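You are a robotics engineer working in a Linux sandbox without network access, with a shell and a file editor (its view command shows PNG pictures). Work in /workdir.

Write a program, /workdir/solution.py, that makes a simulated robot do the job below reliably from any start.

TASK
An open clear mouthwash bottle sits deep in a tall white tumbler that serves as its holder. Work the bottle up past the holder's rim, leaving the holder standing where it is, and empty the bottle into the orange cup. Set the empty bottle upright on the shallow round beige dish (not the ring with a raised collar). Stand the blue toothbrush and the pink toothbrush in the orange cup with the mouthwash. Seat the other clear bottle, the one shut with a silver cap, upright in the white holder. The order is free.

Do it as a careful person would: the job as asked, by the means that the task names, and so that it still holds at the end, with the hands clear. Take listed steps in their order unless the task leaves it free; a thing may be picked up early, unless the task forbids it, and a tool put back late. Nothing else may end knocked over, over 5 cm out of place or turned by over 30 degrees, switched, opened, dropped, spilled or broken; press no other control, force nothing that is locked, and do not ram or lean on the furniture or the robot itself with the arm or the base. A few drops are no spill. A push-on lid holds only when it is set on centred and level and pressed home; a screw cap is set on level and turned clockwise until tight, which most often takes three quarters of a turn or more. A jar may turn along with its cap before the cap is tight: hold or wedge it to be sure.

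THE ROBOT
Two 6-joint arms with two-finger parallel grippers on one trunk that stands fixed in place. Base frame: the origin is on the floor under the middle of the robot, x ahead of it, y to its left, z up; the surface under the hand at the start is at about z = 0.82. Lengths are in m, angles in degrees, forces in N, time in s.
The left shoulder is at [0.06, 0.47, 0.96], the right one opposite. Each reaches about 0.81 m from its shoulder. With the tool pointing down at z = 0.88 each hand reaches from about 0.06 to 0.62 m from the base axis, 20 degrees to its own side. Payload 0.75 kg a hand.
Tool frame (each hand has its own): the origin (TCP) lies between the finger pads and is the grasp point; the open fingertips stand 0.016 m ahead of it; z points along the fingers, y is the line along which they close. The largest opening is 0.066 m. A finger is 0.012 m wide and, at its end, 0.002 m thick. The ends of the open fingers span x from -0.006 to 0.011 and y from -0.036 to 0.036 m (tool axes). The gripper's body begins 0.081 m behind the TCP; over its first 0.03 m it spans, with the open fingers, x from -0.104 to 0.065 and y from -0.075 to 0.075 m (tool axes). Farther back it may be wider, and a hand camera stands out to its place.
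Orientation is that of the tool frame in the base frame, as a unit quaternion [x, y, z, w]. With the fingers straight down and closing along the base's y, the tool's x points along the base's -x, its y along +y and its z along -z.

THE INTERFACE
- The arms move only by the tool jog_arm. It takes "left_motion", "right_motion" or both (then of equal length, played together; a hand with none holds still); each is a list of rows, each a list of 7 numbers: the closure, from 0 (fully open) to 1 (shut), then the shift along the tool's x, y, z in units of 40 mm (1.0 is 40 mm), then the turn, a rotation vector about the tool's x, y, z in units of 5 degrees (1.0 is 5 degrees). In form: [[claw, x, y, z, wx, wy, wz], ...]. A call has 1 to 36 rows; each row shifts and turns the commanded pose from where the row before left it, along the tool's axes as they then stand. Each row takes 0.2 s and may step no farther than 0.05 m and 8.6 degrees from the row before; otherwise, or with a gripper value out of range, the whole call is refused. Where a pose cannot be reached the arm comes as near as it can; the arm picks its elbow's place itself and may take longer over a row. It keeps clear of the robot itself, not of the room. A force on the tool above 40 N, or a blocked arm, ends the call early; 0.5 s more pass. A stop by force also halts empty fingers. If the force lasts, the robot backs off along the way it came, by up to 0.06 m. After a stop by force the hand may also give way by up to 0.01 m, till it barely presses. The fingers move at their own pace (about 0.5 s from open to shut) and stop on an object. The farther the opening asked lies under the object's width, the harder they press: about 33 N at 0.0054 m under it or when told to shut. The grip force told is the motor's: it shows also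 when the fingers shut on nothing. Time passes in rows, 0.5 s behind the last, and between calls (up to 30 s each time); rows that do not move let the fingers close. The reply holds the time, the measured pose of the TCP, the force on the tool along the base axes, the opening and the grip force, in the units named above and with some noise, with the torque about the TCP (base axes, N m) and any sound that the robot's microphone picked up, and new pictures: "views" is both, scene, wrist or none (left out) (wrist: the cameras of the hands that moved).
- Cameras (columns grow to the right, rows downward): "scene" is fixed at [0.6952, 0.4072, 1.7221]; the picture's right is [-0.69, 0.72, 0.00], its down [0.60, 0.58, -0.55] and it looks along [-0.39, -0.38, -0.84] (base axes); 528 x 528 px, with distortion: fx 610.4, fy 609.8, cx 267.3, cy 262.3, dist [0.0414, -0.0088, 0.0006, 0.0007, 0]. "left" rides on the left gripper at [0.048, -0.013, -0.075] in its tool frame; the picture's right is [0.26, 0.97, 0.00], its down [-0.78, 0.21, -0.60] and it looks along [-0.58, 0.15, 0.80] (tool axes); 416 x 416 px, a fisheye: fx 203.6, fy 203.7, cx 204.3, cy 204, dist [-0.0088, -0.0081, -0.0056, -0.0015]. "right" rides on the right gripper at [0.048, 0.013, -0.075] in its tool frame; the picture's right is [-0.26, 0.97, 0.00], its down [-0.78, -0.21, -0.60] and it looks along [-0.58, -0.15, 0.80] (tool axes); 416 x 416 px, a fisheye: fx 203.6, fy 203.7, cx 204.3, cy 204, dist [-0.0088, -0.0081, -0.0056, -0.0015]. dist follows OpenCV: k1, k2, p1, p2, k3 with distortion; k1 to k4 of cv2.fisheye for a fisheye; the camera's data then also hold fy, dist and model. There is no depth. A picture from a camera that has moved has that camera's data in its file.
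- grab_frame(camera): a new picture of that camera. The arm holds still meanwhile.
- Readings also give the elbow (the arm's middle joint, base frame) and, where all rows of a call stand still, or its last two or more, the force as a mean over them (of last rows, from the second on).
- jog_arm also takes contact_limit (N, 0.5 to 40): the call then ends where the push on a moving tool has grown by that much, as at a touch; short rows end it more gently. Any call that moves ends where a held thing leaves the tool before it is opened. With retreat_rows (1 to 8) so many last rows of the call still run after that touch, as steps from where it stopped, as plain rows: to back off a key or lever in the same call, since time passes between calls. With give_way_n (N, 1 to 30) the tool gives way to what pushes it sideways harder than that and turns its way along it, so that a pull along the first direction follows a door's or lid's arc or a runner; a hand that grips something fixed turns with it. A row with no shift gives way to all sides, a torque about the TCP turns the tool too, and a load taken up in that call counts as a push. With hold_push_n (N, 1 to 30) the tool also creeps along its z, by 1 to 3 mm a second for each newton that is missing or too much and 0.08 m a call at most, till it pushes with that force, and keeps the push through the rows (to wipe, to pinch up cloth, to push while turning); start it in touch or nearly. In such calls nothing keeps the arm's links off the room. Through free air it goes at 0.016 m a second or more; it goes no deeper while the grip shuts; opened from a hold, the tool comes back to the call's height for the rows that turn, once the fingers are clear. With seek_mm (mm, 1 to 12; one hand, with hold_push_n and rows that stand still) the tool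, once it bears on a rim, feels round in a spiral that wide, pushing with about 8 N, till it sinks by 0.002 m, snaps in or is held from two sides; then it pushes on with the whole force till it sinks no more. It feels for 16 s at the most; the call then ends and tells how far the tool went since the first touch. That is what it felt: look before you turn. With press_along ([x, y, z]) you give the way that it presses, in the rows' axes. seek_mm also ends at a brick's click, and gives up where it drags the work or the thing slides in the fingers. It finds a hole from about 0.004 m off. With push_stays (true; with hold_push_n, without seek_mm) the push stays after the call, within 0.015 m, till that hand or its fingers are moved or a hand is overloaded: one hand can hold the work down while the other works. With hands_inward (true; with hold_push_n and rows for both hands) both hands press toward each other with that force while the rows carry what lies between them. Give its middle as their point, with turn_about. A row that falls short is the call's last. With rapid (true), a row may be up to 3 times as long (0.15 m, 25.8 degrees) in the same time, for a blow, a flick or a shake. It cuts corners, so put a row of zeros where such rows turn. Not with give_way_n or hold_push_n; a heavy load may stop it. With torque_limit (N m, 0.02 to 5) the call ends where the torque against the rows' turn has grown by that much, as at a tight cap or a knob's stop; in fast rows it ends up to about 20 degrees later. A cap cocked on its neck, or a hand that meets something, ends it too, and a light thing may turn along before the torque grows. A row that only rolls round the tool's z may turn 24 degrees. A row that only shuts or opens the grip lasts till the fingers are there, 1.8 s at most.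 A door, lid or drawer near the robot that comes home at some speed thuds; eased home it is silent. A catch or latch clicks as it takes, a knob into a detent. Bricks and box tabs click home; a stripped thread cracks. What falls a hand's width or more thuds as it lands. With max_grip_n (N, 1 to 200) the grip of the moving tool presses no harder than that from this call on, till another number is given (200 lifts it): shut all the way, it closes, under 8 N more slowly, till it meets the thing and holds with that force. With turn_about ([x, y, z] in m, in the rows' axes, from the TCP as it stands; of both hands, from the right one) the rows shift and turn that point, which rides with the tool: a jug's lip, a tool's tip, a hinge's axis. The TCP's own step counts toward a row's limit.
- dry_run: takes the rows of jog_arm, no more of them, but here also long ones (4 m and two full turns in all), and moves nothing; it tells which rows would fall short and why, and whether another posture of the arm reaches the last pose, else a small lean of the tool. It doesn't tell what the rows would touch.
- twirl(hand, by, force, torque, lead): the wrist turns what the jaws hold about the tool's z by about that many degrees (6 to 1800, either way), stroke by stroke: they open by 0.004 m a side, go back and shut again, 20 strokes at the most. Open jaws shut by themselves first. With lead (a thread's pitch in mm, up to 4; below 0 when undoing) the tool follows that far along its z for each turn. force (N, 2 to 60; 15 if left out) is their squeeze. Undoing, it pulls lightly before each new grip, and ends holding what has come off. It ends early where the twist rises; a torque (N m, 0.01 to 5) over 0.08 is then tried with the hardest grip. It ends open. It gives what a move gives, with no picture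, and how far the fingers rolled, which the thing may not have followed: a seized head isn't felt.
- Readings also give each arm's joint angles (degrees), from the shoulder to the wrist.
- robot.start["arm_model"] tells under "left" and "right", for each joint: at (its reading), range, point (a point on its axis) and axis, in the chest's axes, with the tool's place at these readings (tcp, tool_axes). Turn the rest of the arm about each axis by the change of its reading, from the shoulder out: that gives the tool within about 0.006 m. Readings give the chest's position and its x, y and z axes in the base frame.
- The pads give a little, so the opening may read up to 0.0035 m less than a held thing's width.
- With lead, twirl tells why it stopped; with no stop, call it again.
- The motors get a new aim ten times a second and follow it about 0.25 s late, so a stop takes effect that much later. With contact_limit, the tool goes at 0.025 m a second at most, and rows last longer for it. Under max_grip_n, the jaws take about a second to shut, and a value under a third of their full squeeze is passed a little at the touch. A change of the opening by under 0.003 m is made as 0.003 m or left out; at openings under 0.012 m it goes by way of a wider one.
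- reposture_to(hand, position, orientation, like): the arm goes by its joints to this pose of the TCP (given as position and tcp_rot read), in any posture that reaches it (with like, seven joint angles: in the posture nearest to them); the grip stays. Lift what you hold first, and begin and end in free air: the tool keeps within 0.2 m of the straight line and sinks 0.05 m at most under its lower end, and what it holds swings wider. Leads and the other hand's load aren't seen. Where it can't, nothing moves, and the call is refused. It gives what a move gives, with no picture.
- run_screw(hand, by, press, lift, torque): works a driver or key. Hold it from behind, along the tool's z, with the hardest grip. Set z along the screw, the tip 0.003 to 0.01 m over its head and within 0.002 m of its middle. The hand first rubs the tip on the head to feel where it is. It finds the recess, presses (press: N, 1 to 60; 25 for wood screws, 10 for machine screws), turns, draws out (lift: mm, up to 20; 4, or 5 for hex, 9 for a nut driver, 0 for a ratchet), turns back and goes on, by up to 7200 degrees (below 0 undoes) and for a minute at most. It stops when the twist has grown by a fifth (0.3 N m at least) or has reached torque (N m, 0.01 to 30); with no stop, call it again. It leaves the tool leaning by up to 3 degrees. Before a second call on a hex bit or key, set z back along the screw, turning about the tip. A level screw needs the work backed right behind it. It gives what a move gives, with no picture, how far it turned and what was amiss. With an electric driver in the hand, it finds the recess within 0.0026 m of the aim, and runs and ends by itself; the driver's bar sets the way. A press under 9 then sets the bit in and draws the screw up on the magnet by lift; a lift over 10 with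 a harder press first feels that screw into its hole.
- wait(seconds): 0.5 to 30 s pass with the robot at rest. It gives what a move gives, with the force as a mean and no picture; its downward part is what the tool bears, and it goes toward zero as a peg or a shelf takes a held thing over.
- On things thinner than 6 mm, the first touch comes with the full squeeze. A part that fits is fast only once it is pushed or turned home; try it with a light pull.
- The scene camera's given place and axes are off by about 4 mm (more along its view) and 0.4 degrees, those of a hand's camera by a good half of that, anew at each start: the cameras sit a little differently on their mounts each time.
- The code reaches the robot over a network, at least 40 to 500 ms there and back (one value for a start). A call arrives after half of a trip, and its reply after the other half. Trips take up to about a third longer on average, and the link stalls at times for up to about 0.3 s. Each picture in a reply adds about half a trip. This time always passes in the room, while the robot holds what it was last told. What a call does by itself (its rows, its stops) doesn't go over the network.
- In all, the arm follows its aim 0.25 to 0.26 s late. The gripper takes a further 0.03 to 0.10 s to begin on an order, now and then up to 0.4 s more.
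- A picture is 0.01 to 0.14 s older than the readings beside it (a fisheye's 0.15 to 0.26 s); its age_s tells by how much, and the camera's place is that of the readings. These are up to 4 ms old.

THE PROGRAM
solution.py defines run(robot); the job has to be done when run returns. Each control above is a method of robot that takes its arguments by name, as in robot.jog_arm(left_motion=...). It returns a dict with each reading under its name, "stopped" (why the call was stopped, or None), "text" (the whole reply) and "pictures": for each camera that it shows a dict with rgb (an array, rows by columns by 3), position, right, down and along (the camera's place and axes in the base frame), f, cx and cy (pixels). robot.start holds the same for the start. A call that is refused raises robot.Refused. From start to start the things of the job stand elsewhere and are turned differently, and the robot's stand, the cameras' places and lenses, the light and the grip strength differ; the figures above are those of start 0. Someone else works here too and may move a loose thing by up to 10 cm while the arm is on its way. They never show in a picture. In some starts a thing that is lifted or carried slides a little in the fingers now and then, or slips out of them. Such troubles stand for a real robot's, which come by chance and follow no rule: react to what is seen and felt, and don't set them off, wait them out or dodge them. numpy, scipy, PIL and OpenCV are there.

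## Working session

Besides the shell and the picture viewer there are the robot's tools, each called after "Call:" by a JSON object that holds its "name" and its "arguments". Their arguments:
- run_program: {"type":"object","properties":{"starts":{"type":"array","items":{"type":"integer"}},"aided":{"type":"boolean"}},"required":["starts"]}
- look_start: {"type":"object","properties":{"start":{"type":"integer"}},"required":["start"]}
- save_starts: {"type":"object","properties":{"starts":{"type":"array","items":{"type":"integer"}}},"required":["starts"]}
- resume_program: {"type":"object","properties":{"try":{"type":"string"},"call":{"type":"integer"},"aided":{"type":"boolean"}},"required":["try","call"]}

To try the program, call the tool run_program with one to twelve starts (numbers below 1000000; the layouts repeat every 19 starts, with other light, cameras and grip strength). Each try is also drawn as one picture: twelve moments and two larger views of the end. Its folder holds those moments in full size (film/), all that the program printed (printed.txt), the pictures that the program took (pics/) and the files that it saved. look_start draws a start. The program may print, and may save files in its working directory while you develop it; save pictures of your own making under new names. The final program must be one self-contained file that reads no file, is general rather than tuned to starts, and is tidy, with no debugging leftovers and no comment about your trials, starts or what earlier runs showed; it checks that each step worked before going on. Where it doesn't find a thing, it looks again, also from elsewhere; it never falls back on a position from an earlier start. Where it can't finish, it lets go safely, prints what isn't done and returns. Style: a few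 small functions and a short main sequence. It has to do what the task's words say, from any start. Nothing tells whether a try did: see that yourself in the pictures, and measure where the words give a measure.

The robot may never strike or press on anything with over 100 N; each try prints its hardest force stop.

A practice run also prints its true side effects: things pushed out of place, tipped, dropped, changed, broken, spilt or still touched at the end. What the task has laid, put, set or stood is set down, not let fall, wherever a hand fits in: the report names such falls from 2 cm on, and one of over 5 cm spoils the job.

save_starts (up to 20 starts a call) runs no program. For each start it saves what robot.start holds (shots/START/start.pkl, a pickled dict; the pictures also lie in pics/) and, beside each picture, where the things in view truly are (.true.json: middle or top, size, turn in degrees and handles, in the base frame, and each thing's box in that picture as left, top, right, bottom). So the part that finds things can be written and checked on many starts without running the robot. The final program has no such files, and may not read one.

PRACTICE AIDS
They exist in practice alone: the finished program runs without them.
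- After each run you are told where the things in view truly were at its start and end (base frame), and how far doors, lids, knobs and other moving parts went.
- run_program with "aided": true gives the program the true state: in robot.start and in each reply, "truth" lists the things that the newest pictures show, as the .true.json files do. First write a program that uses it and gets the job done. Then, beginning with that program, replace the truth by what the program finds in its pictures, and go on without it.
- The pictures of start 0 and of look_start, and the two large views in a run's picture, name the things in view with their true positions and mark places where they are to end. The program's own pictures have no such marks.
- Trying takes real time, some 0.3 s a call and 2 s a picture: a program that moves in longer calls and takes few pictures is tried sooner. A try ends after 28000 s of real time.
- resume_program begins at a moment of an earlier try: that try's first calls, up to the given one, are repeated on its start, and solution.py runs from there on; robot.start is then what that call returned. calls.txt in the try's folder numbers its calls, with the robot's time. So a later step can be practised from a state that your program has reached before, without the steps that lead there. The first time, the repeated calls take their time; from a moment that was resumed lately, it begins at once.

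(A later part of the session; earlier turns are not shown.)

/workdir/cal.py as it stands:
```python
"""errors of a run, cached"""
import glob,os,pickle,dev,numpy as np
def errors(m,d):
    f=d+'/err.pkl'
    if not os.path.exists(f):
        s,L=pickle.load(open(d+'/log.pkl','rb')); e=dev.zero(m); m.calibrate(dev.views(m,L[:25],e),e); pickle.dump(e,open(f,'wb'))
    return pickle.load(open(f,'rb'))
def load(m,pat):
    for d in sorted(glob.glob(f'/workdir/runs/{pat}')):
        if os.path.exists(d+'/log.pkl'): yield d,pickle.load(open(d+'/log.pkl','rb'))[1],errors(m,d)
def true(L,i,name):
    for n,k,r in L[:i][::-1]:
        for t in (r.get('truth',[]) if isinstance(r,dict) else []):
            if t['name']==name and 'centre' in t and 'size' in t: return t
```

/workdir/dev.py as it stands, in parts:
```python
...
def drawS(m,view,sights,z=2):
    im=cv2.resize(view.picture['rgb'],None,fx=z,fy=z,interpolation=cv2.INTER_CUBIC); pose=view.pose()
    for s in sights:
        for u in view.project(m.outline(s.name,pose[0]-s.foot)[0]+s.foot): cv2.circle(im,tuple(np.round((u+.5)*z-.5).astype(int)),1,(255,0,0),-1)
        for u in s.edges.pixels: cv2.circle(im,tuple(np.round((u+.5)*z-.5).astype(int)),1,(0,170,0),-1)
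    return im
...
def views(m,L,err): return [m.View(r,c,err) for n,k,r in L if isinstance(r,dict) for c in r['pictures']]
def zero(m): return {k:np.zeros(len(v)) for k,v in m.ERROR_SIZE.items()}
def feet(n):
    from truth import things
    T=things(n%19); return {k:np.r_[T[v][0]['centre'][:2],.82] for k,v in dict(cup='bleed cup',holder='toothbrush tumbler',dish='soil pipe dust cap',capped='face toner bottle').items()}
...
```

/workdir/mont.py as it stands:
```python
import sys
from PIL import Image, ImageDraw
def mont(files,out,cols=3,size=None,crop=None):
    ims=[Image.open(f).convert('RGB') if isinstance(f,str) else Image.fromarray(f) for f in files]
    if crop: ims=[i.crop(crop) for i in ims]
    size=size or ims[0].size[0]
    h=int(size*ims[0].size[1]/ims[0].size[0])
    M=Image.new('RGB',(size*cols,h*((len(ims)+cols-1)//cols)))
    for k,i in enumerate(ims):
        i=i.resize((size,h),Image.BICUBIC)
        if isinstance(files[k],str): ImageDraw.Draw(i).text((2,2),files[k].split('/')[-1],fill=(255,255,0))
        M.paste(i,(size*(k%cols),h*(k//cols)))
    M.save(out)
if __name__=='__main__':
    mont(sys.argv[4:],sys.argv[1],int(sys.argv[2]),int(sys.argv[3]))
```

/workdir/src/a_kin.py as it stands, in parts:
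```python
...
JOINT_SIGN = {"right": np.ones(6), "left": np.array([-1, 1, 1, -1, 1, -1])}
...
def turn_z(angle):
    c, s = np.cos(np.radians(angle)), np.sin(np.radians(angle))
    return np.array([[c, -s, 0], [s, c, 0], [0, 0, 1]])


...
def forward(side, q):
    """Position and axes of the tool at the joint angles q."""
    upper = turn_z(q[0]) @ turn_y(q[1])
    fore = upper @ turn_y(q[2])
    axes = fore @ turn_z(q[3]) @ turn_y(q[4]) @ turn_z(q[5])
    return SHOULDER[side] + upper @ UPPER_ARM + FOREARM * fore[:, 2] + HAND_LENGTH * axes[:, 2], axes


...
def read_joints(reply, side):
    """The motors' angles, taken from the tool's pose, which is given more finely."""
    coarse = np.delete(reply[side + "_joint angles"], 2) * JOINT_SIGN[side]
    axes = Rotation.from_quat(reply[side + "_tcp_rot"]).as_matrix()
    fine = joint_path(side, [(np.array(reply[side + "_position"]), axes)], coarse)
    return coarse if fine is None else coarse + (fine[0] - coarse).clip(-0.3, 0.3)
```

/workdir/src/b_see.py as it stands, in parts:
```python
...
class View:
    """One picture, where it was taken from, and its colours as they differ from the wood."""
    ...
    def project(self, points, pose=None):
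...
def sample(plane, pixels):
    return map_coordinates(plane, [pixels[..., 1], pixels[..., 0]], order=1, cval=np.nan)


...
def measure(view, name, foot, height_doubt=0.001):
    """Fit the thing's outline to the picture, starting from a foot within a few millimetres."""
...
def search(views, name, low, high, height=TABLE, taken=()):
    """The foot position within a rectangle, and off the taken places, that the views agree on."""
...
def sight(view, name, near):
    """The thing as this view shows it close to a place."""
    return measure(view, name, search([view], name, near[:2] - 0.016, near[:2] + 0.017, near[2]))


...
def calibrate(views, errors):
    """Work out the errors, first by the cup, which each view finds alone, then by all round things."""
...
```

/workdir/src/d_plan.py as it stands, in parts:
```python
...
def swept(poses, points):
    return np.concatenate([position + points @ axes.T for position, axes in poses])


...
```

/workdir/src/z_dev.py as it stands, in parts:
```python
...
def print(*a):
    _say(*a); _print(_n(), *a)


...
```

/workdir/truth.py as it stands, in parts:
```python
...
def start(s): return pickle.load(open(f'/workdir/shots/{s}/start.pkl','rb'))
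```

```bash
cd /workdir && cat pv.py lg.py tl.py dev.py && cat runs/011_start28/notes.txt | head -50 && cat runs/011_start29/notes.txt
```

```text
"""pv.py run out cols size item... ; item = 133r / 133s / 133l, optional :x0,y0,x1,y1"""
import sys,pickle,glob,numpy as np
from mont import mont
from PIL import Image, ImageDraw
s,L=pickle.load(open(glob.glob(f'/workdir/runs/{sys.argv[1]}*/log.pkl')[0],'rb')); ims=[]; size=int(sys.argv[4]); box={}
for it in sys.argv[5:]:
    k,*b=it.split(':'); c={'r':'right','l':'left','s':'scene'}[k[-1]]
    if b: box[c]=tuple(map(int,b[0].split(',')))
    im=Image.fromarray(L[int(k[:-1])-1][2]['pictures'][c]['rgb'])
    if c in box: im=im.crop(box[c])
    im=im.resize((size,size),Image.BICUBIC); ImageDraw.Draw(im).text((5,5),k,fill=(255,255,0)); ims.append(np.array(im))
mont(ims,sys.argv[2],int(sys.argv[3]),size)
"""lg.py run from to side: per-call aim/read"""
import sys,glob,numpy as np,replay,dev
d=glob.glob(f'/workdir/runs/{sys.argv[1]}*')[0]; a,b=int(sys.argv[2]),int(sys.argv[3])
m,R,rec=replay.replay(d)
for r in rec:
    if a<=r['i']<=b:
        s=r['side']; rp=R.L[r['i']-1]; p=m.forward(s,r['q'])[0]
        print(r['i'],s[0],r['call'][:3],len(rp[1].get(s+'_motion',[])),'p',(p*1000).round(),'miss',((p-m.forward(s,r['aim'])[0])*1000).round(1),'F',rp[2][s+'_force'],'w',r['w'],r['lead'][1:3].round(1),'STOP' if rp[2]['stopped'] else '')
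"""truth log: tl.py run name-substring [from to]"""
import sys,pickle,glob,numpy as np
s,L=pickle.load(open(glob.glob(f'/workdir/runs/{sys.argv[1]}*/log.pkl')[0],'rb')); last={}
a,b=(int(sys.argv[3]),int(sys.argv[4])) if len(sys.argv)>3 else (0,9999)
for i,(n,k,r) in enumerate(L,1):
    if not isinstance(r,dict) or not a<=i<=b: continue
    for t in r.get('truth',[]):
        if any(w in t['name'] for w in sys.argv[2].split(',')) and 'centre' in t and 'size' in t:
            d={k:v for k,v in t.items() if k not in('name','size','box','boxes','yaw','foot_top_z','pixels')}; key=t['name']+str(t.get('colour',''))
            if str(d) not in last.setdefault(key,[])[-2:]: print(i,t['name'],*d.values()); last[key].append(str(d))
import glob, pickle, types, numpy as np, cv2
def lib():
    m=types.ModuleType('m'); exec(compile(''.join(open(f).read() for f in sorted(glob.glob('/workdir/src/[a-y]_*.py'))),'lib','exec'),m.__dict__); return m
np.set_printoptions(precision=2,suppress=True,linewidth=200)
def drawS(m,view,sights,z=2):
    im=cv2.resize(view.picture['rgb'],None,fx=z,fy=z,interpolation=cv2.INTER_CUBIC); pose=view.pose()
    for s in sights:
        for u in view.project(m.outline(s.name,pose[0]-s.foot)[0]+s.foot): cv2.circle(im,tuple(np.round((u+.5)*z-.5).astype(int)),1,(255,0,0),-1)
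        for u in s.edges.pixels: cv2.circle(im,tuple(np.round((u+.5)*z-.5).astype(int)),1,(0,170,0),-1)
    return im
def logs(pat):
    for f in sorted(glob.glob(f'/workdir/runs/{pat}/log.pkl')):
        s,L=pickle.load(open(f,'rb')); yield int(f.split('start')[1].split('/')[0]),s,L
def views(m,L,err): return [m.View(r,c,err) for n,k,r in L if isinstance(r,dict) for c in r['pictures']]
def zero(m): return {k:np.zeros(len(v)) for k,v in m.ERROR_SIZE.items()}
def feet(n):
    from truth import things
    T=things(n%19); return {k:np.r_[T[v][0]['centre'][:2],.82] for k,v in dict(cup='bleed cup',holder='toothbrush tumbler',dish='soil pipe dust cap',capped='face toner bottle').items()}
def crop(v,p,half=.07,size=150):
    u=v.project(p); r=half/np.linalg.norm(p-v.pose()[0])*v.picture['f']; M=np.array([[2*r/size,0,u[0]-r],[0,2*r/size,u[1]-r]])
    return cv2.warpAffine(v.picture['rgb'],M,(size,size),flags=cv2.WARP_INVERSE_MAP|cv2.INTER_CUBIC)
1 release 0.066 [0.1 0.1 0.5]
2 release 0.066 [-0.8 -0.3  2.4]
29 find cup [309.  91.]
29 find holder [324. -66.]
29 find dish [ 407. -216.]
29 find capped [ 278. -273.]
29 find bottle [324. -66.]
32 r holder [-1.1 -0.2  0. ] s1.00
34 r holder [ 0.4 -0.1  0.3] s0.95
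36 grip 0.0227 [-0.5  0.3  0.8]
38 r holder [-0.6  0.2  0.6] s0.90
41 r dish [-1.   0.5  0.3] s0.77
43 r dish [ 1.  -0.  -0.1] s0.75
52 touch_down 0.022 [1.3 2.2 1.1]
53 release 0.0658 [0.4 0.6 0.6]
55 r bottle [ 2.2  2.3 -0.1] s1.00
58 r capped [ 0.1 -1.2 -0.2] s0.83
60 r capped [-0.1  0.8 -0.6] s0.81
62 grip 0.0265 [-0.1 -0.7  0.1]
66 r holder [-0.2  0.4  0.5] s0.71
68 r holder [ 0.4 -0.1  0.3] s0.73
77 touch_down 0.0265 [-0.2  3.2  1.1]
78 release 0.0655 [-0.9  1.8  1.2]
80 r capped [-0.1  1.2 -0.3] s0.92
83 r bottle [ 0.1  0.2 -0.4] s0.93
87 grip 0.0447 [-0.1  2.  -0.8]
90 l cup [-2.1  6.8 -0.8] s0.67
99 refused reposture_to it found no way there; nothing moved
102 r dish [ 0.3 -0.2 -0.3] s0.65
112 touch_down 0.0425 [ 5.6 -0.2 -0. ]
113 release 0.066 [3.2 0.1 0.3]
116 r bottle [ 5.1 -3.   0.1] s0.93
119 l cup [-0.6  0.1 -0. ] s0.98
119 liquid False
119 Trouble: there is no mouthwash in the cup.
120 release 0.066 [ 1.3 -0.3  1.3]
122 release 0.066 [-0.1 -1.1  2.3]
149 find cup [310.  91.]
149 find holder [323. -66.]
149 find dish [ 407. -216.]
149 find capped [324. -64.]
149 find bottle [ 413. -219.]
152 r bottle [-1.3  0.3 -0. ] s0.94
156 grip 0.0445 [ 0.5  1.7 -1.2]
159 l cup [-2.5  4.1 -0.9] s0.69
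169 refused reposture_to it found no way there; nothing moved
172 r dish [ 1.   0.1 -0.4] s0.74
183 touch_down 0.044 [ 5.7  0.6 -0.3]
184 release 0.066 [2.9 0.3 1.2]
187 r bottle [ 3.1  2.8 -0.2] s0.90
1 release 0.0659 [-0.4  0.4  0.6]
2 release 0.0659 [-0.2 -0.   0.2]
29 find cup [380.  -2.]
29 find holder [ 318. -118.]
29 find dish [ 297. -259.]
29 find capped [ 245. -405.]
29 find bottle [ 319. -117.]
32 r holder [-0.  -0.1 -0.1] s1.00
34 r holder [-0.4 -0.2  0.1] s0.96
36 grip 0.023 [ 0.3  0.5 -0.1]
38 r holder [-1.4  1.2  0.1] s0.88
41 r dish [-0.5 -0.4  0.2] s0.74
43 r dish [ 0.6 -0.5 -0. ] s0.76
52 touch_down 0.0215 [3.  3.6 2. ]
53 release 0.0659 [0.3 1.3 0.4]
55 r bottle [ 3.9  5.2 -0.1] s0.97
58 r capped [ 1.4 -0.1 -0.3] s0.81
60 r capped [-1.8  0.1 -0.1] s0.58
62 grip 0.0261 [-0.4  1.  -0.8]
64 Trouble: the right arm was stopped: stopped in row 7 (right hand): the held thing left the tool; the commanded pose is now the measured one.
65 release 0.0659 [-4.   0.2  3.7]
66 release 0.0659 [ 0.5 -1.   0.4]
94 find cup [380.  -2.]
94 find holder [ 317. -117.]
94 find dish [ 297. -259.]
94 find capped [ 246. -406.]
94 find bottle [ 302. -254.]
97 r capped [ 1.  -0.3 -0.2] s0.83
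99 r capped [-1.1  0.4 -0.6] s0.64
101 grip 0.0265 [-0.1 -0.1 -1.8]
105 r holder [-0.1  0.2  0.1] s0.72
107 r holder [0.2 0.3 0.1] s0.72
116 touch_down 0.0261 [-0.1  1.5  2.7]
117 release 0.0659 [-0.2  0.1  0.2]
119 r capped [-0.2  3.   0. ] s0.78
122 r bottle [ 7.1 -6.7 -0.2] s0.24
122 Trouble: the open bottle is not where it should be.
123 release 0.0659 [-0.7 -1.7 -0.6]
124 release 0.0659 [ 0.7 -0.3 -1.9]
152 find cup [380.  -2.]
152 find holder [ 318. -114.]
152 find dish [ 297. -259.]
152 find capped [ 319. -112.]
152 find bottle None
155 r bottle [10.3 -2.1 -0.4] s0.29
155 Trouble: the open bottle is not where it should be.
156 release 0.0659 [-1.1 -1.2 -1. ]
158 release 0.0659 [-0.5  0.6 -1.6]
186 find cup [380.  -2.]
186 find holder [ 318. -114.]
186 find dish [ 298. -258.]
186 find capped [ 319. -113.]
186 find bottle None
189 r bottle [10.1 -1.1 -0.8] s0.28
189 Trouble: the open bottle is not where it should be.
190 release 0.0659 [-1.1 -1.3 -0.8]
192 release 0.0659 [-0.1  0.1 -1.5]
220 find cup [380.  -2.]
220 find holder [ 318. -114.]
220 find dish [ 297. -259.]
220 find capped [ 319. -113.]
220 find bottle None
232 touch_down 0.0331 [-1.3  0.3  2.6]
234 grip 0.0082 [-1.6  1.1 -0.9]
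237 l cup [0.3 0.4 0.4] s1.00
240 release 0.023 [-1.1 -1.2 -0.8]
243 l cup [-0.1 -1.   0.5] s0.98
256 touch_down 0.0331 [-1.  -1.1  2.2]
258 grip 0.0082 [-2.3  0.8 -0.4]
261 l cup [-0.6 -0.6  0.6] s1.00
264 release 0.023 [ 0.   0.2 -0.9]
267 l cup [ 3.1 -0.7  0.5] s0.93
268 release 0.0655 [0.5 0.2 0.2]
269 release 0.0659 [ 2.3 -0.7 -0.1]
271 Not done: empty the open bottle into the cup.
```

View /workdir/runs/011_start29/film.png

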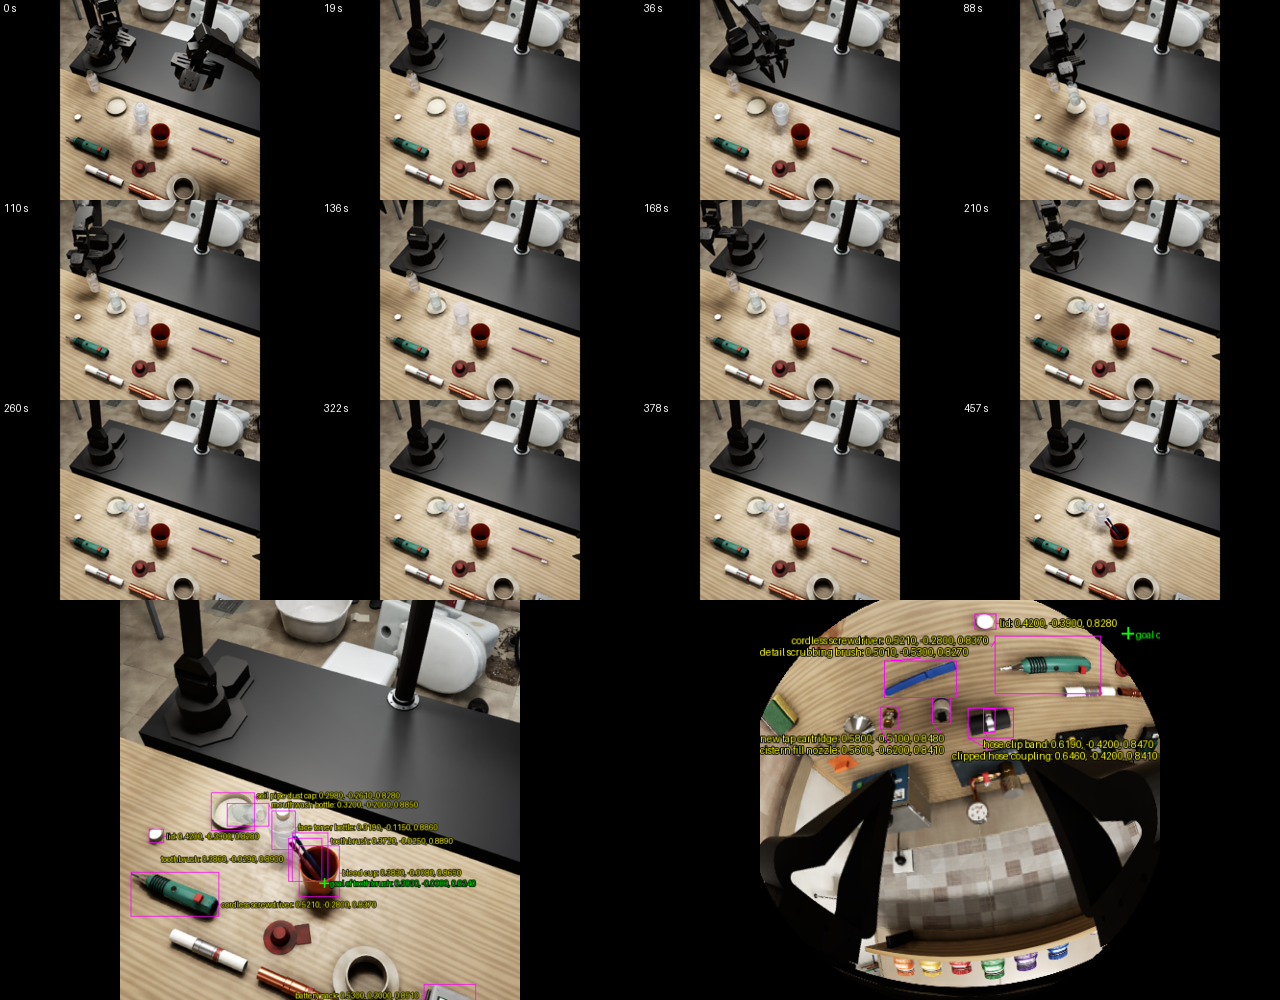

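```bash
cd /workdir && sed -i 's/L\[:25\]/L[:29]/' cal.py && python tl.py 011_start29 mouthwash,toner 50 125; python - <<'E'
import pickle
s,L=pickle.load(open('/workdir/runs/011_start29/log.pkl','rb'))
for i in (62,63,64,65,101,102,103,104,105):
    n,k,r=L[i-1]; print(i,n,len(k.get('right_motion',[])),r['t'],r['right_position'],r['right_width'],r['right_grip_force'],r['right_force'],[x for x in r if 'sound' in x], r.get('sound'))
print(L[63][2]['text'])
E
```

```text
50 mouthwash bottle [0.301, -0.258, 0.893] 1
50 face toner bottle [0.245, -0.406, 0.881] 0
51 mouthwash bottle [0.302, -0.257, 0.893] 0
52 mouthwash bottle [0.303, -0.256, 0.893] 0
53 mouthwash bottle [0.302, -0.256, 0.893] 0
62 face toner bottle [0.245, -0.405, 0.882] 1
63 face toner bottle [0.245, -0.406, 0.912] 1
64 face toner bottle [0.247, -0.407, 0.882] 0
65 face toner bottle [0.247, -0.407, 0.881] 0
101 face toner bottle [0.247, -0.406, 0.882] 0
102 face toner bottle [0.246, -0.406, 0.911] 1
103 face toner bottle [0.246, -0.404, 1.017] 2
104 mouthwash bottle [0.319, -0.201, 0.886] 47
104 face toner bottle [0.319, -0.119, 1.022] 2
106 face toner bottle [0.32, -0.117, 0.998] 2
107 face toner bottle [0.319, -0.117, 0.996] 2
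108 mouthwash bottle [0.32, -0.2, 0.886] 47
108 face toner bottle [0.319, -0.117, 0.913] 2
109 mouthwash bottle [0.32, -0.2, 0.885] 47
109 face toner bottle [0.319, -0.117, 0.898] 2
110 face toner bottle [0.319, -0.117, 0.895] 2
111 face toner bottle [0.319, -0.117, 0.892] 2
112 face toner bottle [0.318, -0.117, 0.889] 2
113 face toner bottle [0.318, -0.117, 0.887] 2
114 face toner bottle [0.319, -0.116, 0.887] 1
117 face toner bottle [0.319, -0.115, 0.886] 0
62 jog_arm 2 111.6 [0.2447, -0.4037, 0.9463] 0.0261 32.8 [-2.8, -1.9, 8.9] [] None
63 jog_arm 5 113.2 [0.2447, -0.404, 0.9763] 0.0261 33.0 [2.7, 3.4, -11.8] [] None
64 jog_arm 10 115.7 [0.2445, -0.404, 1.0499] 0.0 25.8 [0.9, 1.1, 2.5] [] None
65 jog_arm 0 116.7 [0.2445, -0.404, 1.0498] 0.0 25.6 [1.7, 0.6, 2.4] [] None
101 jog_arm 2 175.7 [0.2466, -0.4056, 0.9453] 0.0265 33.2 [-2.9, -1.3, 9.8] [] None
102 jog_arm 5 177.3 [0.2456, -0.4048, 0.9741] 0.0265 32.9 [3.9, -0.5, -11.1] [] None
103 jog_arm 10 180.0 [0.2455, -0.4033, 1.0854] 0.0261 33.1 [-7.2, -2.7, -11.4] [] None
104 jog_arm 20 184.6 [0.3186, -0.119, 1.0887] 0.0261 33.1 [-7.5, -9.1, -4.4] [] None
105 jog_arm 1 185.4 [0.3184, -0.1186, 1.0888] 0.0261 32.8 [-4.6, -6.3, -2.9] [] None
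t: 115.7
left_position: [0.416, 0.4706, 1.1377]
left_tcp_rot: [0.001, 0.976, -0.001, 0.216]
left_force: [3.7, 0.7, 3.8]
left_torque: [0.01, 0.19, -0.06]
left_width: 0.0659
left_grip_force: 0.0
left_joint angles: [-0.2, -15.6, 0.0, 95.2, 0.3, 75.5, -0.4]
left_elbow: [0.0371, 0.47, 1.2651]
right_position: [0.2445, -0.404, 1.0499]
right_tcp_rot: [-0.179, 0.976, 0.027, 0.12]
right_force: [0.9, 1.1, 2.5]
right_torque: [-0.05, 0.15, -0.06]
right_width: 0.0
right_grip_force: 25.8
right_joint angles: [18.5, -41.0, 0.0, 127.5, 1.1, 79.5, -2.4]
right_elbow: [-0.0838, -0.518, 1.2261]
right joints allow a turn about the tool's z of: [170.0, -170.0]
chest position: [0.0002, 0.0, 0.96]
chest axes: [[1.0, 0.0, 0.0], [0.0, 1.0, 0.0], [0.0, 0.0, 1.0]]
stopped in row 7 (right hand): the held thing left the tool; the commanded pose is now the measured one
```

```bash
cd /workdir && python - <<'E'
import pickle,glob,numpy as np,dev,cal
from mont import mont
m=dev.lib(); ims=[]
for d in sorted(glob.glob('runs/011_start*')):
    notes=open(d+'/notes.txt').read().split('\n')
    c=[int(l.split()[0]) for l in notes if 'liquid' in l][:1]
    if not c: continue
    s,L=pickle.load(open(d+'/log.pkl','rb'))
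    ims.append(L[c[0]-1][2]['pictures']['left']['rgb'])
mont(ims,'v/a.png',3,416)
E
```

```text
(no output)
```

View /workdir/v/a.png

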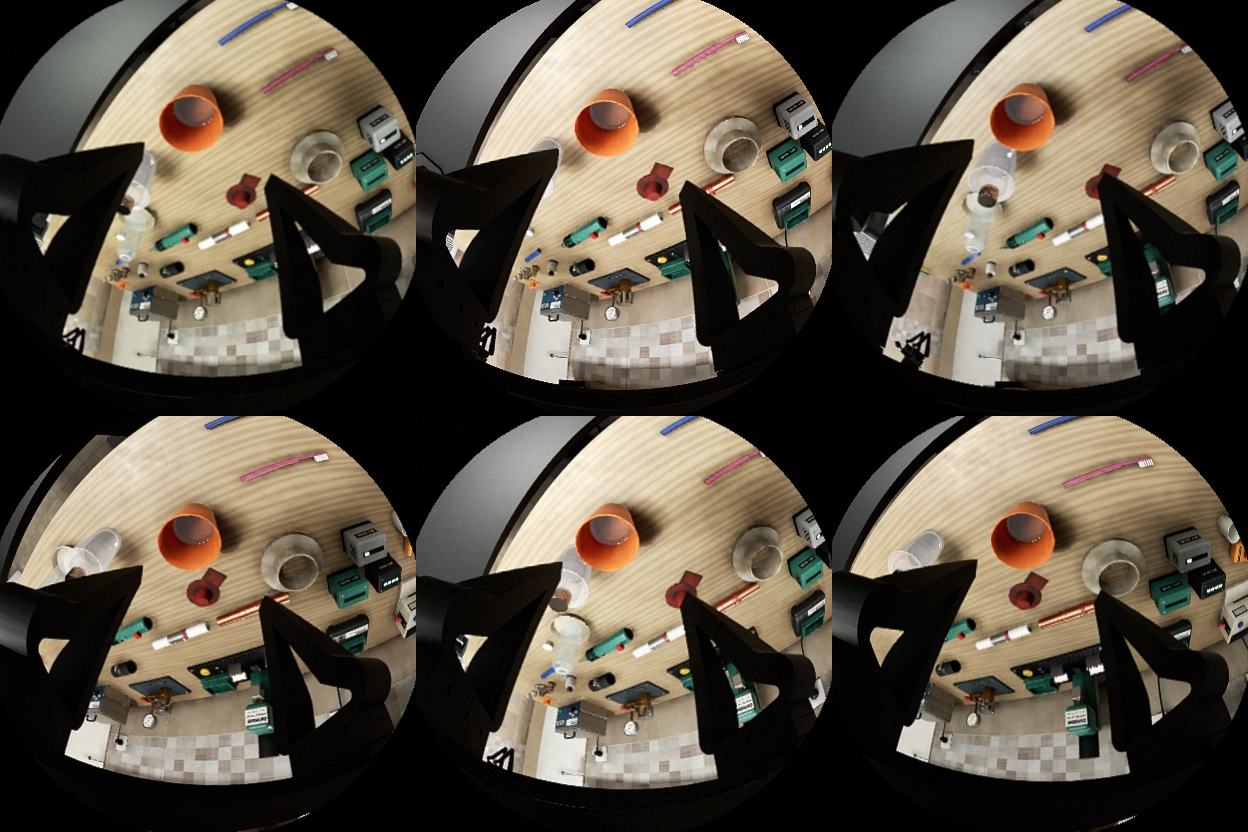

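```bash
cd /workdir && grep -h "l cup" runs/011_start*/notes.txt | awk '$1>85 && $1<97' ; cat > t22.py <<'E'
import pickle,glob,numpy as np,dev,sys
from mont import mont
m=dev.lib()
s,L=pickle.load(open('runs/011_start33/log.pkl','rb'))
e=dev.zero(m); V=dev.views(m,L[:29],e)
S=[m.measure(v,'cup',m.search([v],'cup',*m.WORK_AREA),.02) for v in V]
for x in S: print(x.view.camera,(x.foot*1000).round(),round(x.support,2))
mont([dev.drawS(m,x.view,[x],1) for x in S],'v/a.png',4,360)
try: m.calibrate(V,e)
except m.Trouble as t: print(t)
print(e)
for v in V: print(v.camera,[ (n,round(m.sight(v,n,f).support,2)) for n,f in dev.feet(33).items()])
E
python t22.py
```

```text
90 l cup [-2.1  6.8 -0.8] s0.67
90 l cup [-1.  -0.9 -0.7] s1.00
93 l cup [-1.8 -0.8 -1. ] s0.79
92 l cup [-1.6  3.9 -1. ] s1.00
92 l cup [-1.5 -1.6 -0.7] s1.00
93 l cup [ 0.2  2.8 -1. ] s0.84
scene [376.  59. 820.] 1.0
left [380.  63. 804.] 0.54
left [387.  64. 816.] 0.84
left [382.  59. 812.] 0.58
left [388.  57. 822.] 0.85
right [219. -55. 825.] 0.26
right [521.  21. 818.] 0.26
right [413.  30. 817.] 0.14
right [524.  45. 819.] 0.34
right [390.  62. 812.] 0.58
right [ 555. -213.  819.] 0.22
right [ 570. -174.  814.] 0.28
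the pictures of the table don't agree
{'scene': array([-0.,  0.,  0.,  0.,  0.,  0.]), 'right': array([ 0.  ,  0.  , -0.  , -0.  ,  0.  ,  0.  ,  0.26,  0.36,  0.2 , -0.07, -0.41, -1.56]), 'left': array([ 0.  , -0.  , -0.  , -0.  , -0.  , -0.  ,  0.73, -0.96,  1.01, -2.04, -0.24, -3.  ])}
scene [('cup', np.float64(1.0)), ('holder', np.float64(0.61)), ('dish', np.float64(0.48)), ('capped', np.float64(0.64))]
left [('cup', np.float64(0.63)), ('holder', np.float64(0.27)), ('dish', np.float64(0.0)), ('capped', np.float64(0.0))]
left [('cup', np.float64(1.0)), ('holder', np.float64(0.65)), ('dish', np.float64(0.78)), ('capped', np.float64(0.89))]
left [('cup', np.float64(1.0)), ('holder', np.float64(0.7)), ('dish', np.float64(0.67)), ('capped', np.float64(0.58))]
left [('cup', np.float64(0.91)), ('holder', np.float64(0.7)), ('dish', np.float64(0.46)), ('capped', np.float64(0.75))]
right [('cup', np.float64(0.0)), ('holder', np.float64(0.09)), ('dish', np.float64(0.1)), ('capped', np.float64(0.0))]
right [('cup', np.float64(0.14)), ('holder', np.float64(0.09)), ('dish', np.float64(0.27)), ('capped', np.float64(0.5))]
right [('cup', np.float64(0.27)), ('holder', np.float64(0.27)), ('dish', np.float64(0.52)), ('capped', np.float64(0.39))]
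right [('cup', np.float64(0.39)), ('holder', np.float64(0.14)), ('dish', np.float64(0.59)), ('capped', np.float64(0.39))]
right [('cup', np.float64(0.39)), ('holder', np.float64(0.53)), ('dish', np.float64(0.39)), ('capped', np.float64(0.39))]
right [('cup', np.float64(0.14)), ('holder', np.float64(0.16)), ('dish', np.float64(0.45)), ('capped', np.float64(0.42))]
right [('cup', np.float64(0.07)), ('holder', np.float64(0.2)), ('dish', np.float64(0.23)), ('capped', np.float64(0.17))]
```

View /workdir/v/a.png

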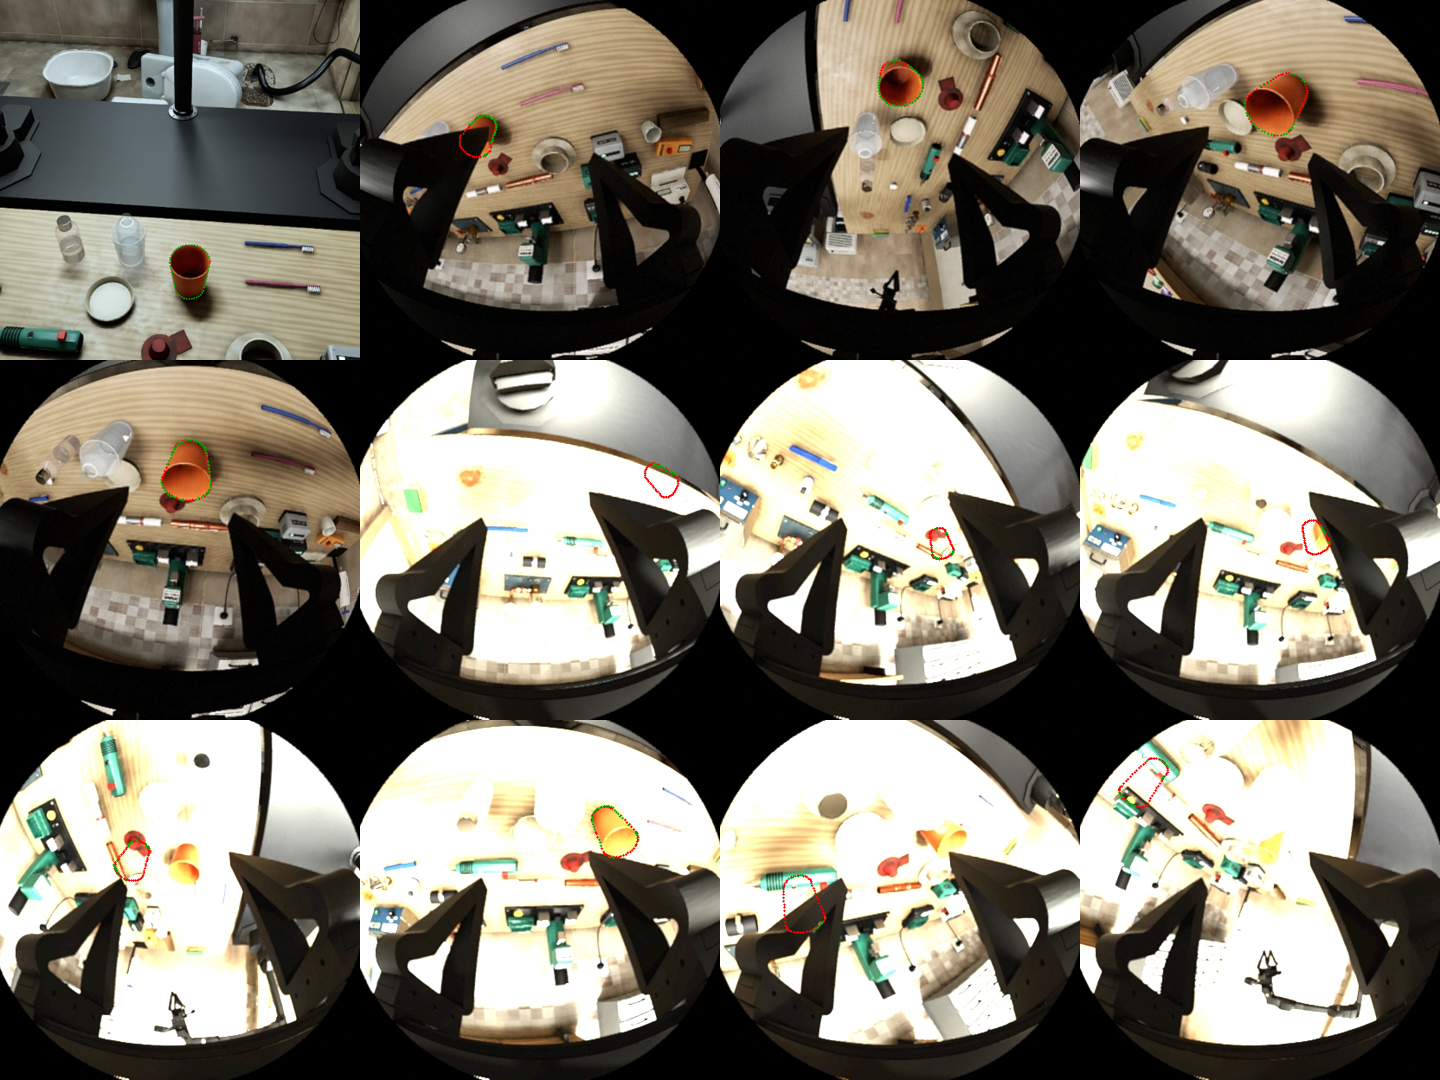

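```bash
cd /workdir && cat > t23.py <<'E'
import pickle,glob,numpy as np,dev,sys
from mont import mont
ims=[]
for d in sorted(glob.glob('runs/01[01]_start*')):
    s,L=pickle.load(open(d+'/log.pkl','rb'))
    out=d[5:]
    for c in ('right','left','scene'):
        P=[s['pictures'][c]['rgb']]+[r['pictures'][c]['rgb'] for n,k,r in L if isinstance(r,dict) and c in r['pictures']]
        out+=f' | {c[0]} start mean {P[0].mean():.0f} p99 {np.percentile(P[0],99):.0f} sat '+' '.join(f'{(p[...,0]>250).mean()*100:.0f}' for p in P[:9])
    print(out)
    if d.endswith('33'):
        P=[s['pictures']['right']['rgb'],s['pictures']['left']['rgb']]+[r['pictures']['right']['rgb'] for n,k,r in L if isinstance(r,dict) and 'right' in r['pictures']]
        ims=P[:3]+P[9:10]+P[16:17]+P[-1:]
        print({k:v for k,v in s['pictures']['right'].items() if k!='rgb'})
mont(ims,'v/a.png',3,360)
E
python t23.py
```

```text
010_start21 | r start mean 100 p99 248 sat 2 0 2 1 1 4 1 0 0 | l start mean 84 p99 242 sat 1 1 3 2 4 1 0 0 6 | s start mean 132 p99 253 sat 4 3 3 3
010_start22 | r start mean 101 p99 238 sat 0 5 0 0 0 0 0 0 0 | l start mean 102 p99 255 sat 4 9 8 6 12 12 15 6 2 | s start mean 144 p99 255 sat 6 6 6 6
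010_start24 | r start mean 81 p99 218 sat 0 0 0 0 0 0 0 0 0 | l start mean 73 p99 210 sat 0 0 0 0 0 0 0 0 0 | s start mean 102 p99 236 sat 0 0 0 0 0
010_start25 | r start mean 98 p99 237 sat 0 1 0 3 0 0 3 0 1 | l start mean 79 p99 219 sat 0 1 4 0 0 0 0 3 0 | s start mean 115 p99 236 sat 0 0 0 0 0
010_start26 | r start mean 82 p99 235 sat 0 0 0 0 0 0 0 2 0 | l start mean 76 p99 227 sat 0 0 0 0 0 0 0 0 0 | s start mean 90 p99 213 sat 0 0 0 0 0 0
010_start27 | r start mean 102 p99 246 sat 0 0 1 0 0 2 0 0 1 | l start mean 106 p99 255 sat 10 8 13 3 4 5 4 | s start mean 112 p99 242 sat 0 1 1
011_start28 | r start mean 85 p99 230 sat 0 0 0 0 0 1 0 0 0 | l start mean 77 p99 232 sat 0 1 0 0 0 0 0 0 0 | s start mean 107 p99 234 sat 0 0 0 0 0
011_start29 | r start mean 89 p99 243 sat 1 0 1 0 0 3 0 0 0 | l start mean 73 p99 218 sat 0 0 0 0 0 0 0 0 0 | s start mean 107 p99 225 sat 0 0 0 0 0 0
011_start30 | r start mean 94 p99 234 sat 0 1 0 0 0 1 0 1 0 | l start mean 95 p99 254 sat 3 4 0 1 5 0 1 3 4 | s start mean 104 p99 215 sat 0 0 0 0 0
011_start31 | r start mean 85 p99 230 sat 0 0 0 0 1 0 0 0 0 | l start mean 79 p99 222 sat 0 0 0 0 0 0 0 0 0 | s start mean 102 p99 227 sat 0 0 0 0 0
011_start32 | r start mean 82 p99 227 sat 0 0 0 0 0 0 0 0 0 | l start mean 70 p99 221 sat 0 0 0 0 0 0 0 0 0 | s start mean 99 p99 224 sat 0 0 0 0 0
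011_start33 | r start mean 146 p99 255 sat 45 41 40 40 44 47 45 44 42 | l start mean 65 p99 205 sat 0 0 0 0 0 0 0 0 0 | s start mean 87 p99 204 sat 0 0 0 0
{'position': array([ 0.22, -0.11,  1.23]), 'right': array([ 0.26,  0.97, -0.01]), 'down': array([ 0.78, -0.2 ,  0.59]), 'along': array([ 0.57, -0.16, -0.81]), 'f': 203.6, 'cx': 204.3, 'cy': 204.0, 'fy': 203.7, 'dist': array([-0.01, -0.01, -0.01, -0.  ]), 'model': 'fisheye', 'age_s': 0.157}
011_start34 | r start mean 93 p99 235 sat 0 4 2 2 1 4 0 3 10 | l start mean 88 p99 251 sat 2 0 1 0 2 2 0 2 11 | s start mean 118 p99 245 sat 1 1 1 1 1
011_start35 | r start mean 81 p99 211 sat 0 0 0 0 0 0 0 0 0 | l start mean 61 p99 195 sat 0 0 0 0 0 0 0 0 0 | s start mean 95 p99 198 sat 0 0 0 0 0
```

View /workdir/v/a.png

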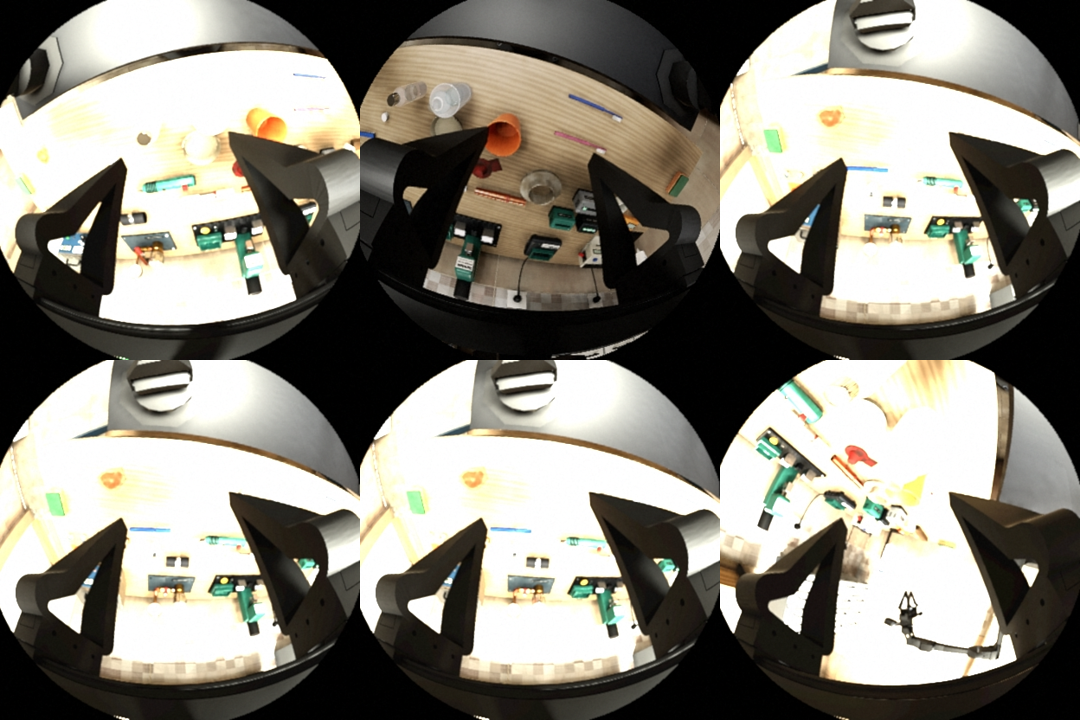

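```bash
cd /workdir && ls shots | tr '\n' ' '; cat > t24.py <<'E'
import pickle,glob,numpy as np
rows=[]
for f in sorted(glob.glob('shots/*/start.pkl'),key=lambda f:int(f.split('/')[1])):
    s=pickle.load(open(f,'rb')); P=s['pictures']
    rows.append((int(f.split('/')[1]),[(int(P[c]['rgb'].mean()),int((P[c]['rgb'][...,0]>250).mean()*100)) for c in ('right','left','scene')]))
print(len(rows))
for k,c in enumerate(('right','left','scene')):
    r=sorted(rows,key=lambda x:x[1][k][0]); print(c,'dark',[(a,b[k]) for a,b in r[:4]],'bright',[(a,b[k]) for a,b in r[-7:]])
E
python t24.py
```

```text
0 1 10 11 12 13 14 15 16 17 18 19 2 3 4 5 6 7 8 9 20
right dark [(8, (71, 0)), (4, (72, 0)), (12, (77, 0)), (19, (77, 0))] bright [(15, (93, 3)), (10, (96, 4)), (13, (99, 4)), (3, (100, 0)), (11, (100, 1)), (6, (104, 0)), (9, (107, 6))]
left dark [(4, (61, 0)), (15, (62, 0)), (17, (66, 0)), (1, (69, 0))] bright [(12, (85, 0)), (3, (87, 0)), (6, (87, 0)), (9, (87, 0)), (13, (87, 2)), (11, (90, 1)), (14, (96, 8))]
scene dark [(4, (84, 0)), (12, (92, 0)), (14, (93, 0)), (19, (94, 0))] bright [(16, (108, 0)), (9, (111, 0)), (7, (114, 0)), (3, (118, 0)), (17, (121, 0)), (6, (125, 0)), (11, (139, 0))]
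```

Call:
{"name": "save_starts", "arguments": {"starts": [200,201,202,203,204,205,206,207,208,209,210,211,212,213,214,215,216,217,218,219]}}

```text
shots/200: start.pkl, pics/000_scene.true.json, pics/000_right.true.json, pics/000_left.true.json
shots/201: start.pkl, pics/000_scene.true.json, pics/000_right.true.json, pics/000_left.true.json
shots/202: start.pkl, pics/000_scene.true.json, pics/000_right.true.json, pics/000_left.true.json
shots/203: start.pkl, pics/000_scene.true.json, pics/000_right.true.json, pics/000_left.true.json
shots/204: start.pkl, pics/000_scene.true.json, pics/000_right.true.json, pics/000_left.true.json
shots/205: start.pkl, pics/000_scene.true.json, pics/000_right.true.json, pics/000_left.true.json
shots/206: start.pkl, pics/000_scene.true.json, pics/000_right.true.json, pics/000_left.true.json
shots/207: start.pkl, pics/000_scene.true.json, pics/000_right.true.json, pics/000_left.true.json
shots/208: start.pkl, pics/000_scene.true.json, pics/000_right.true.json, pics/000_left.true.json
shots/209: start.pkl, pics/000_scene.true.json, pics/000_right.true.json, pics/000_left.true.json
shots/210: start.pkl, pics/000_scene.true.json, pics/000_right.true.json, pics/000_left.true.json
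shots/211: start.pkl, pics/000_scene.true.json, pics/000_right.true.json, pics/000_left.true.json
shots/212: start.pkl, pics/000_scene.true.json, pics/000_right.true.json, pics/000_left.true.json
shots/213: start.pkl, pics/000_scene.true.json, pics/000_right.true.json, pics/000_left.true.json
shots/214: start.pkl, pics/000_scene.true.json, pics/000_right.true.json, pics/000_left.true.json
shots/215: start.pkl, pics/000_scene.true.json, pics/000_right.true.json, pics/000_left.true.json
shots/216: start.pkl, pics/000_scene.true.json, pics/000_right.true.json, pics/000_left.true.json
shots/217: start.pkl, pics/000_scene.true.json, pics/000_right.true.json, pics/000_left.true.json
shots/218: start.pkl, pics/000_scene.true.json, pics/000_right.true.json, pics/000_left.true.json
shots/219: start.pkl, pics/000_scene.true.json, pics/000_right.true.json, pics/000_left.true.json
```

Call:
{"name": "save_starts", "arguments": {"starts": [220,221,222,223,224,225,226,227,228,229,230,231,232,233,234,235,236,237,238,239]}}

```text
shots/220: start.pkl, pics/000_scene.true.json, pics/000_right.true.json, pics/000_left.true.json
shots/221: start.pkl, pics/000_scene.true.json, pics/000_right.true.json, pics/000_left.true.json
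shots/222: start.pkl, pics/000_scene.true.json, pics/000_right.true.json, pics/000_left.true.json
shots/223: start.pkl, pics/000_scene.true.json, pics/000_right.true.json, pics/000_left.true.json
shots/224: start.pkl, pics/000_scene.true.json, pics/000_right.true.json, pics/000_left.true.json
shots/225: start.pkl, pics/000_scene.true.json, pics/000_right.true.json, pics/000_left.true.json
shots/226: start.pkl, pics/000_scene.true.json, pics/000_right.true.json, pics/000_left.true.json
shots/227: start.pkl, pics/000_scene.true.json, pics/000_right.true.json, pics/000_left.true.json
shots/228: start.pkl, pics/000_scene.true.json, pics/000_right.true.json, pics/000_left.true.json
shots/229: start.pkl, pics/000_scene.true.json, pics/000_right.true.json, pics/000_left.true.json
shots/230: start.pkl, pics/000_scene.true.json, pics/000_right.true.json, pics/000_left.true.json
shots/231: start.pkl, pics/000_scene.true.json, pics/000_right.true.json, pics/000_left.true.json
shots/232: start.pkl, pics/000_scene.true.json, pics/000_right.true.json, pics/000_left.true.json
shots/233: start.pkl, pics/000_scene.true.json, pics/000_right.true.json, pics/000_left.true.json
shots/234: start.pkl, pics/000_scene.true.json, pics/000_right.true.json, pics/000_left.true.json
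shots/235: start.pkl, pics/000_scene.true.json, pics/000_right.true.json, pics/000_left.true.json
shots/236: start.pkl, pics/000_scene.true.json, pics/000_right.true.json, pics/000_left.true.json
shots/237: start.pkl, pics/000_scene.true.json, pics/000_right.true.json, pics/000_left.true.json
shots/238: start.pkl, pics/000_scene.true.json, pics/000_right.true.json, pics/000_left.true.json
shots/239: start.pkl, pics/000_scene.true.json, pics/000_right.true.json, pics/000_left.true.json
```

```bash
cd /workdir && python t24.py
```

```text
60
right dark [(217, (56, 0)), (8, (71, 0)), (4, (72, 0)), (215, (74, 0))] bright [(221, (100, 0)), (220, (102, 2)), (6, (104, 0)), (9, (107, 6)), (232, (107, 3)), (224, (109, 10)), (213, (113, 4))]
left dark [(205, (60, 0)), (231, (60, 0)), (239, (60, 0)), (4, (61, 0))] bright [(236, (92, 1)), (216, (95, 0)), (14, (96, 8)), (204, (98, 5)), (226, (100, 1)), (218, (108, 13)), (229, (108, 12))]
scene dark [(4, (84, 0)), (217, (90, 0)), (12, (92, 0)), (233, (92, 0))] bright [(234, (131, 2)), (226, (132, 0)), (238, (132, 4)), (213, (136, 1)), (220, (136, 5)), (204, (137, 10)), (11, (139, 0))]
```

```bash
cd /workdir && cat > t25.py <<'E'
import pickle,glob,numpy as np,dev,cal,cv2
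m=dev.lib()
def frac(view,cup):
    px=view.project(cup+[m.turn_z(a)@[r,0,.09] for r in (.008,.016,.023,.03) for a in range(0,360,15)])
    red,_,blue=(m.sample(p,px) for p in cv2.split(view.rgb/view.wood))
    x=blue/(red+10); return np.percentile(x,[50,75,85,95]),(x>.45).mean()
for d in sorted(glob.glob('runs/011_start*')):
    if d.endswith('33'): continue
    s,L=pickle.load(open(d+'/log.pkl','rb')); e=cal.errors(m,d)
    cup=dev.feet(int(d.split('start')[1]))['cup']
    notes=open(d+'/notes.txt').read().split('\n')
    c=[int(l.split()[0]) for l in notes if 'liquid' in l][:1]
    out=[]
    for i in [9]+c:
        v=m.View(L[i-1][2],'left',e); out.append(frac(v,m.sight(v,'cup',cup).foot))
    print(d[-2:],out)
    for i,(n,k,r) in enumerate(L[:140]):
        if isinstance(r,str):
            side=k['hand']; q0=m.read_joints(L[i-1][2],side); q1=np.delete(k['like'],2)*m.JOINT_SIGN[side]
            P=[m.forward(side,q0+t*(q1-q0)) for t in np.linspace(0,1,30)]
            print('  refused',i+1,q0.round(),q1.round(),'z',[round(P[j][0][2],3) for j in (0,-1)],min(p[0][2] for p in P).round(3),'bottle',m.swept(P,m.HELD_BOTTLE)[:,2].min().round(3))
E
python t25.py
```

```text
28 [(array([0.05, 0.16, 0.37, 0.56]), np.float64(0.125)), (array([0.26, 0.75, 0.85, 0.94]), np.float64(0.3958333333333333))]
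  refused 100 [ 80.  30.  84.  86. -47. -64.] [ 53. -24. 113.   2.  64.   1.] z [np.float64(1.023), np.float64(1.091)] 1.023 bottle 0.942
29 [(array([0.06, 0.14, 0.19, 0.26]), np.float64(0.0))]
30 [(array([0.05, 0.14, 0.22, 0.31]), np.float64(0.0)), (array([0.29, 0.68, 0.79, 0.88]), np.float64(0.34375))]
  refused 100 [ 78.  29.  85.  91. -62. -61.] [ 66. -40. 123.  -0.  70.   4.] z [np.float64(1.028), np.float64(1.088)] 1.028 bottle 0.947
31 [(array([0.05, 0.19, 0.5 , 0.66]), np.float64(0.17708333333333334)), (array([0.26, 0.74, 0.81, 0.93]), np.float64(0.3958333333333333))]
  refused 104 [ 83.  28.  88.  81. -50. -65.] [ 62. -18. 108.  -2.  61.  -2.] z [np.float64(1.033), np.float64(1.094)] 1.033 bottle 0.955
32 [(array([0.12, 0.22, 0.25, 0.29]), np.float64(0.0)), (array([0.25, 0.65, 0.77, 0.86]), np.float64(0.375))]
  refused 103 [ 66.  34.  75.  80. -33. -65.] [ 65. -24. 112.  -0.  62.   2.] z [np.float64(1.035), np.float64(1.096)] 1.035 bottle 0.955
34 [(array([0.06, 0.17, 0.26, 0.4 ]), np.float64(0.020833333333333332)), (array([0.32, 0.72, 0.78, 0.88]), np.float64(0.40625))]
  refused 103 [ 81.  26.  90.  92. -65. -61.] [ 50. -26. 114.   2.  61.   2.] z [np.float64(1.028), np.float64(1.094)] 1.028 bottle 0.948
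35 [(array([0.17, 0.23, 0.28, 0.33]), np.float64(0.0)), (array([0.24, 0.73, 0.84, 0.96]), np.float64(0.3541666666666667))]
  refused 104 [ 67.  38.  69.  73. -16. -60.] [ 55. -10.  99.   2.  62.   2.] z [np.float64(1.026), np.float64(1.096)] 1.026 bottle 0.945
  refused 107 [55. -8. 99.  2. 62.  2.] [ 19.  11. 110. -80. -57.  61.] z [np.float64(1.083), np.float64(1.053)] 1.053 bottle 0.974
```

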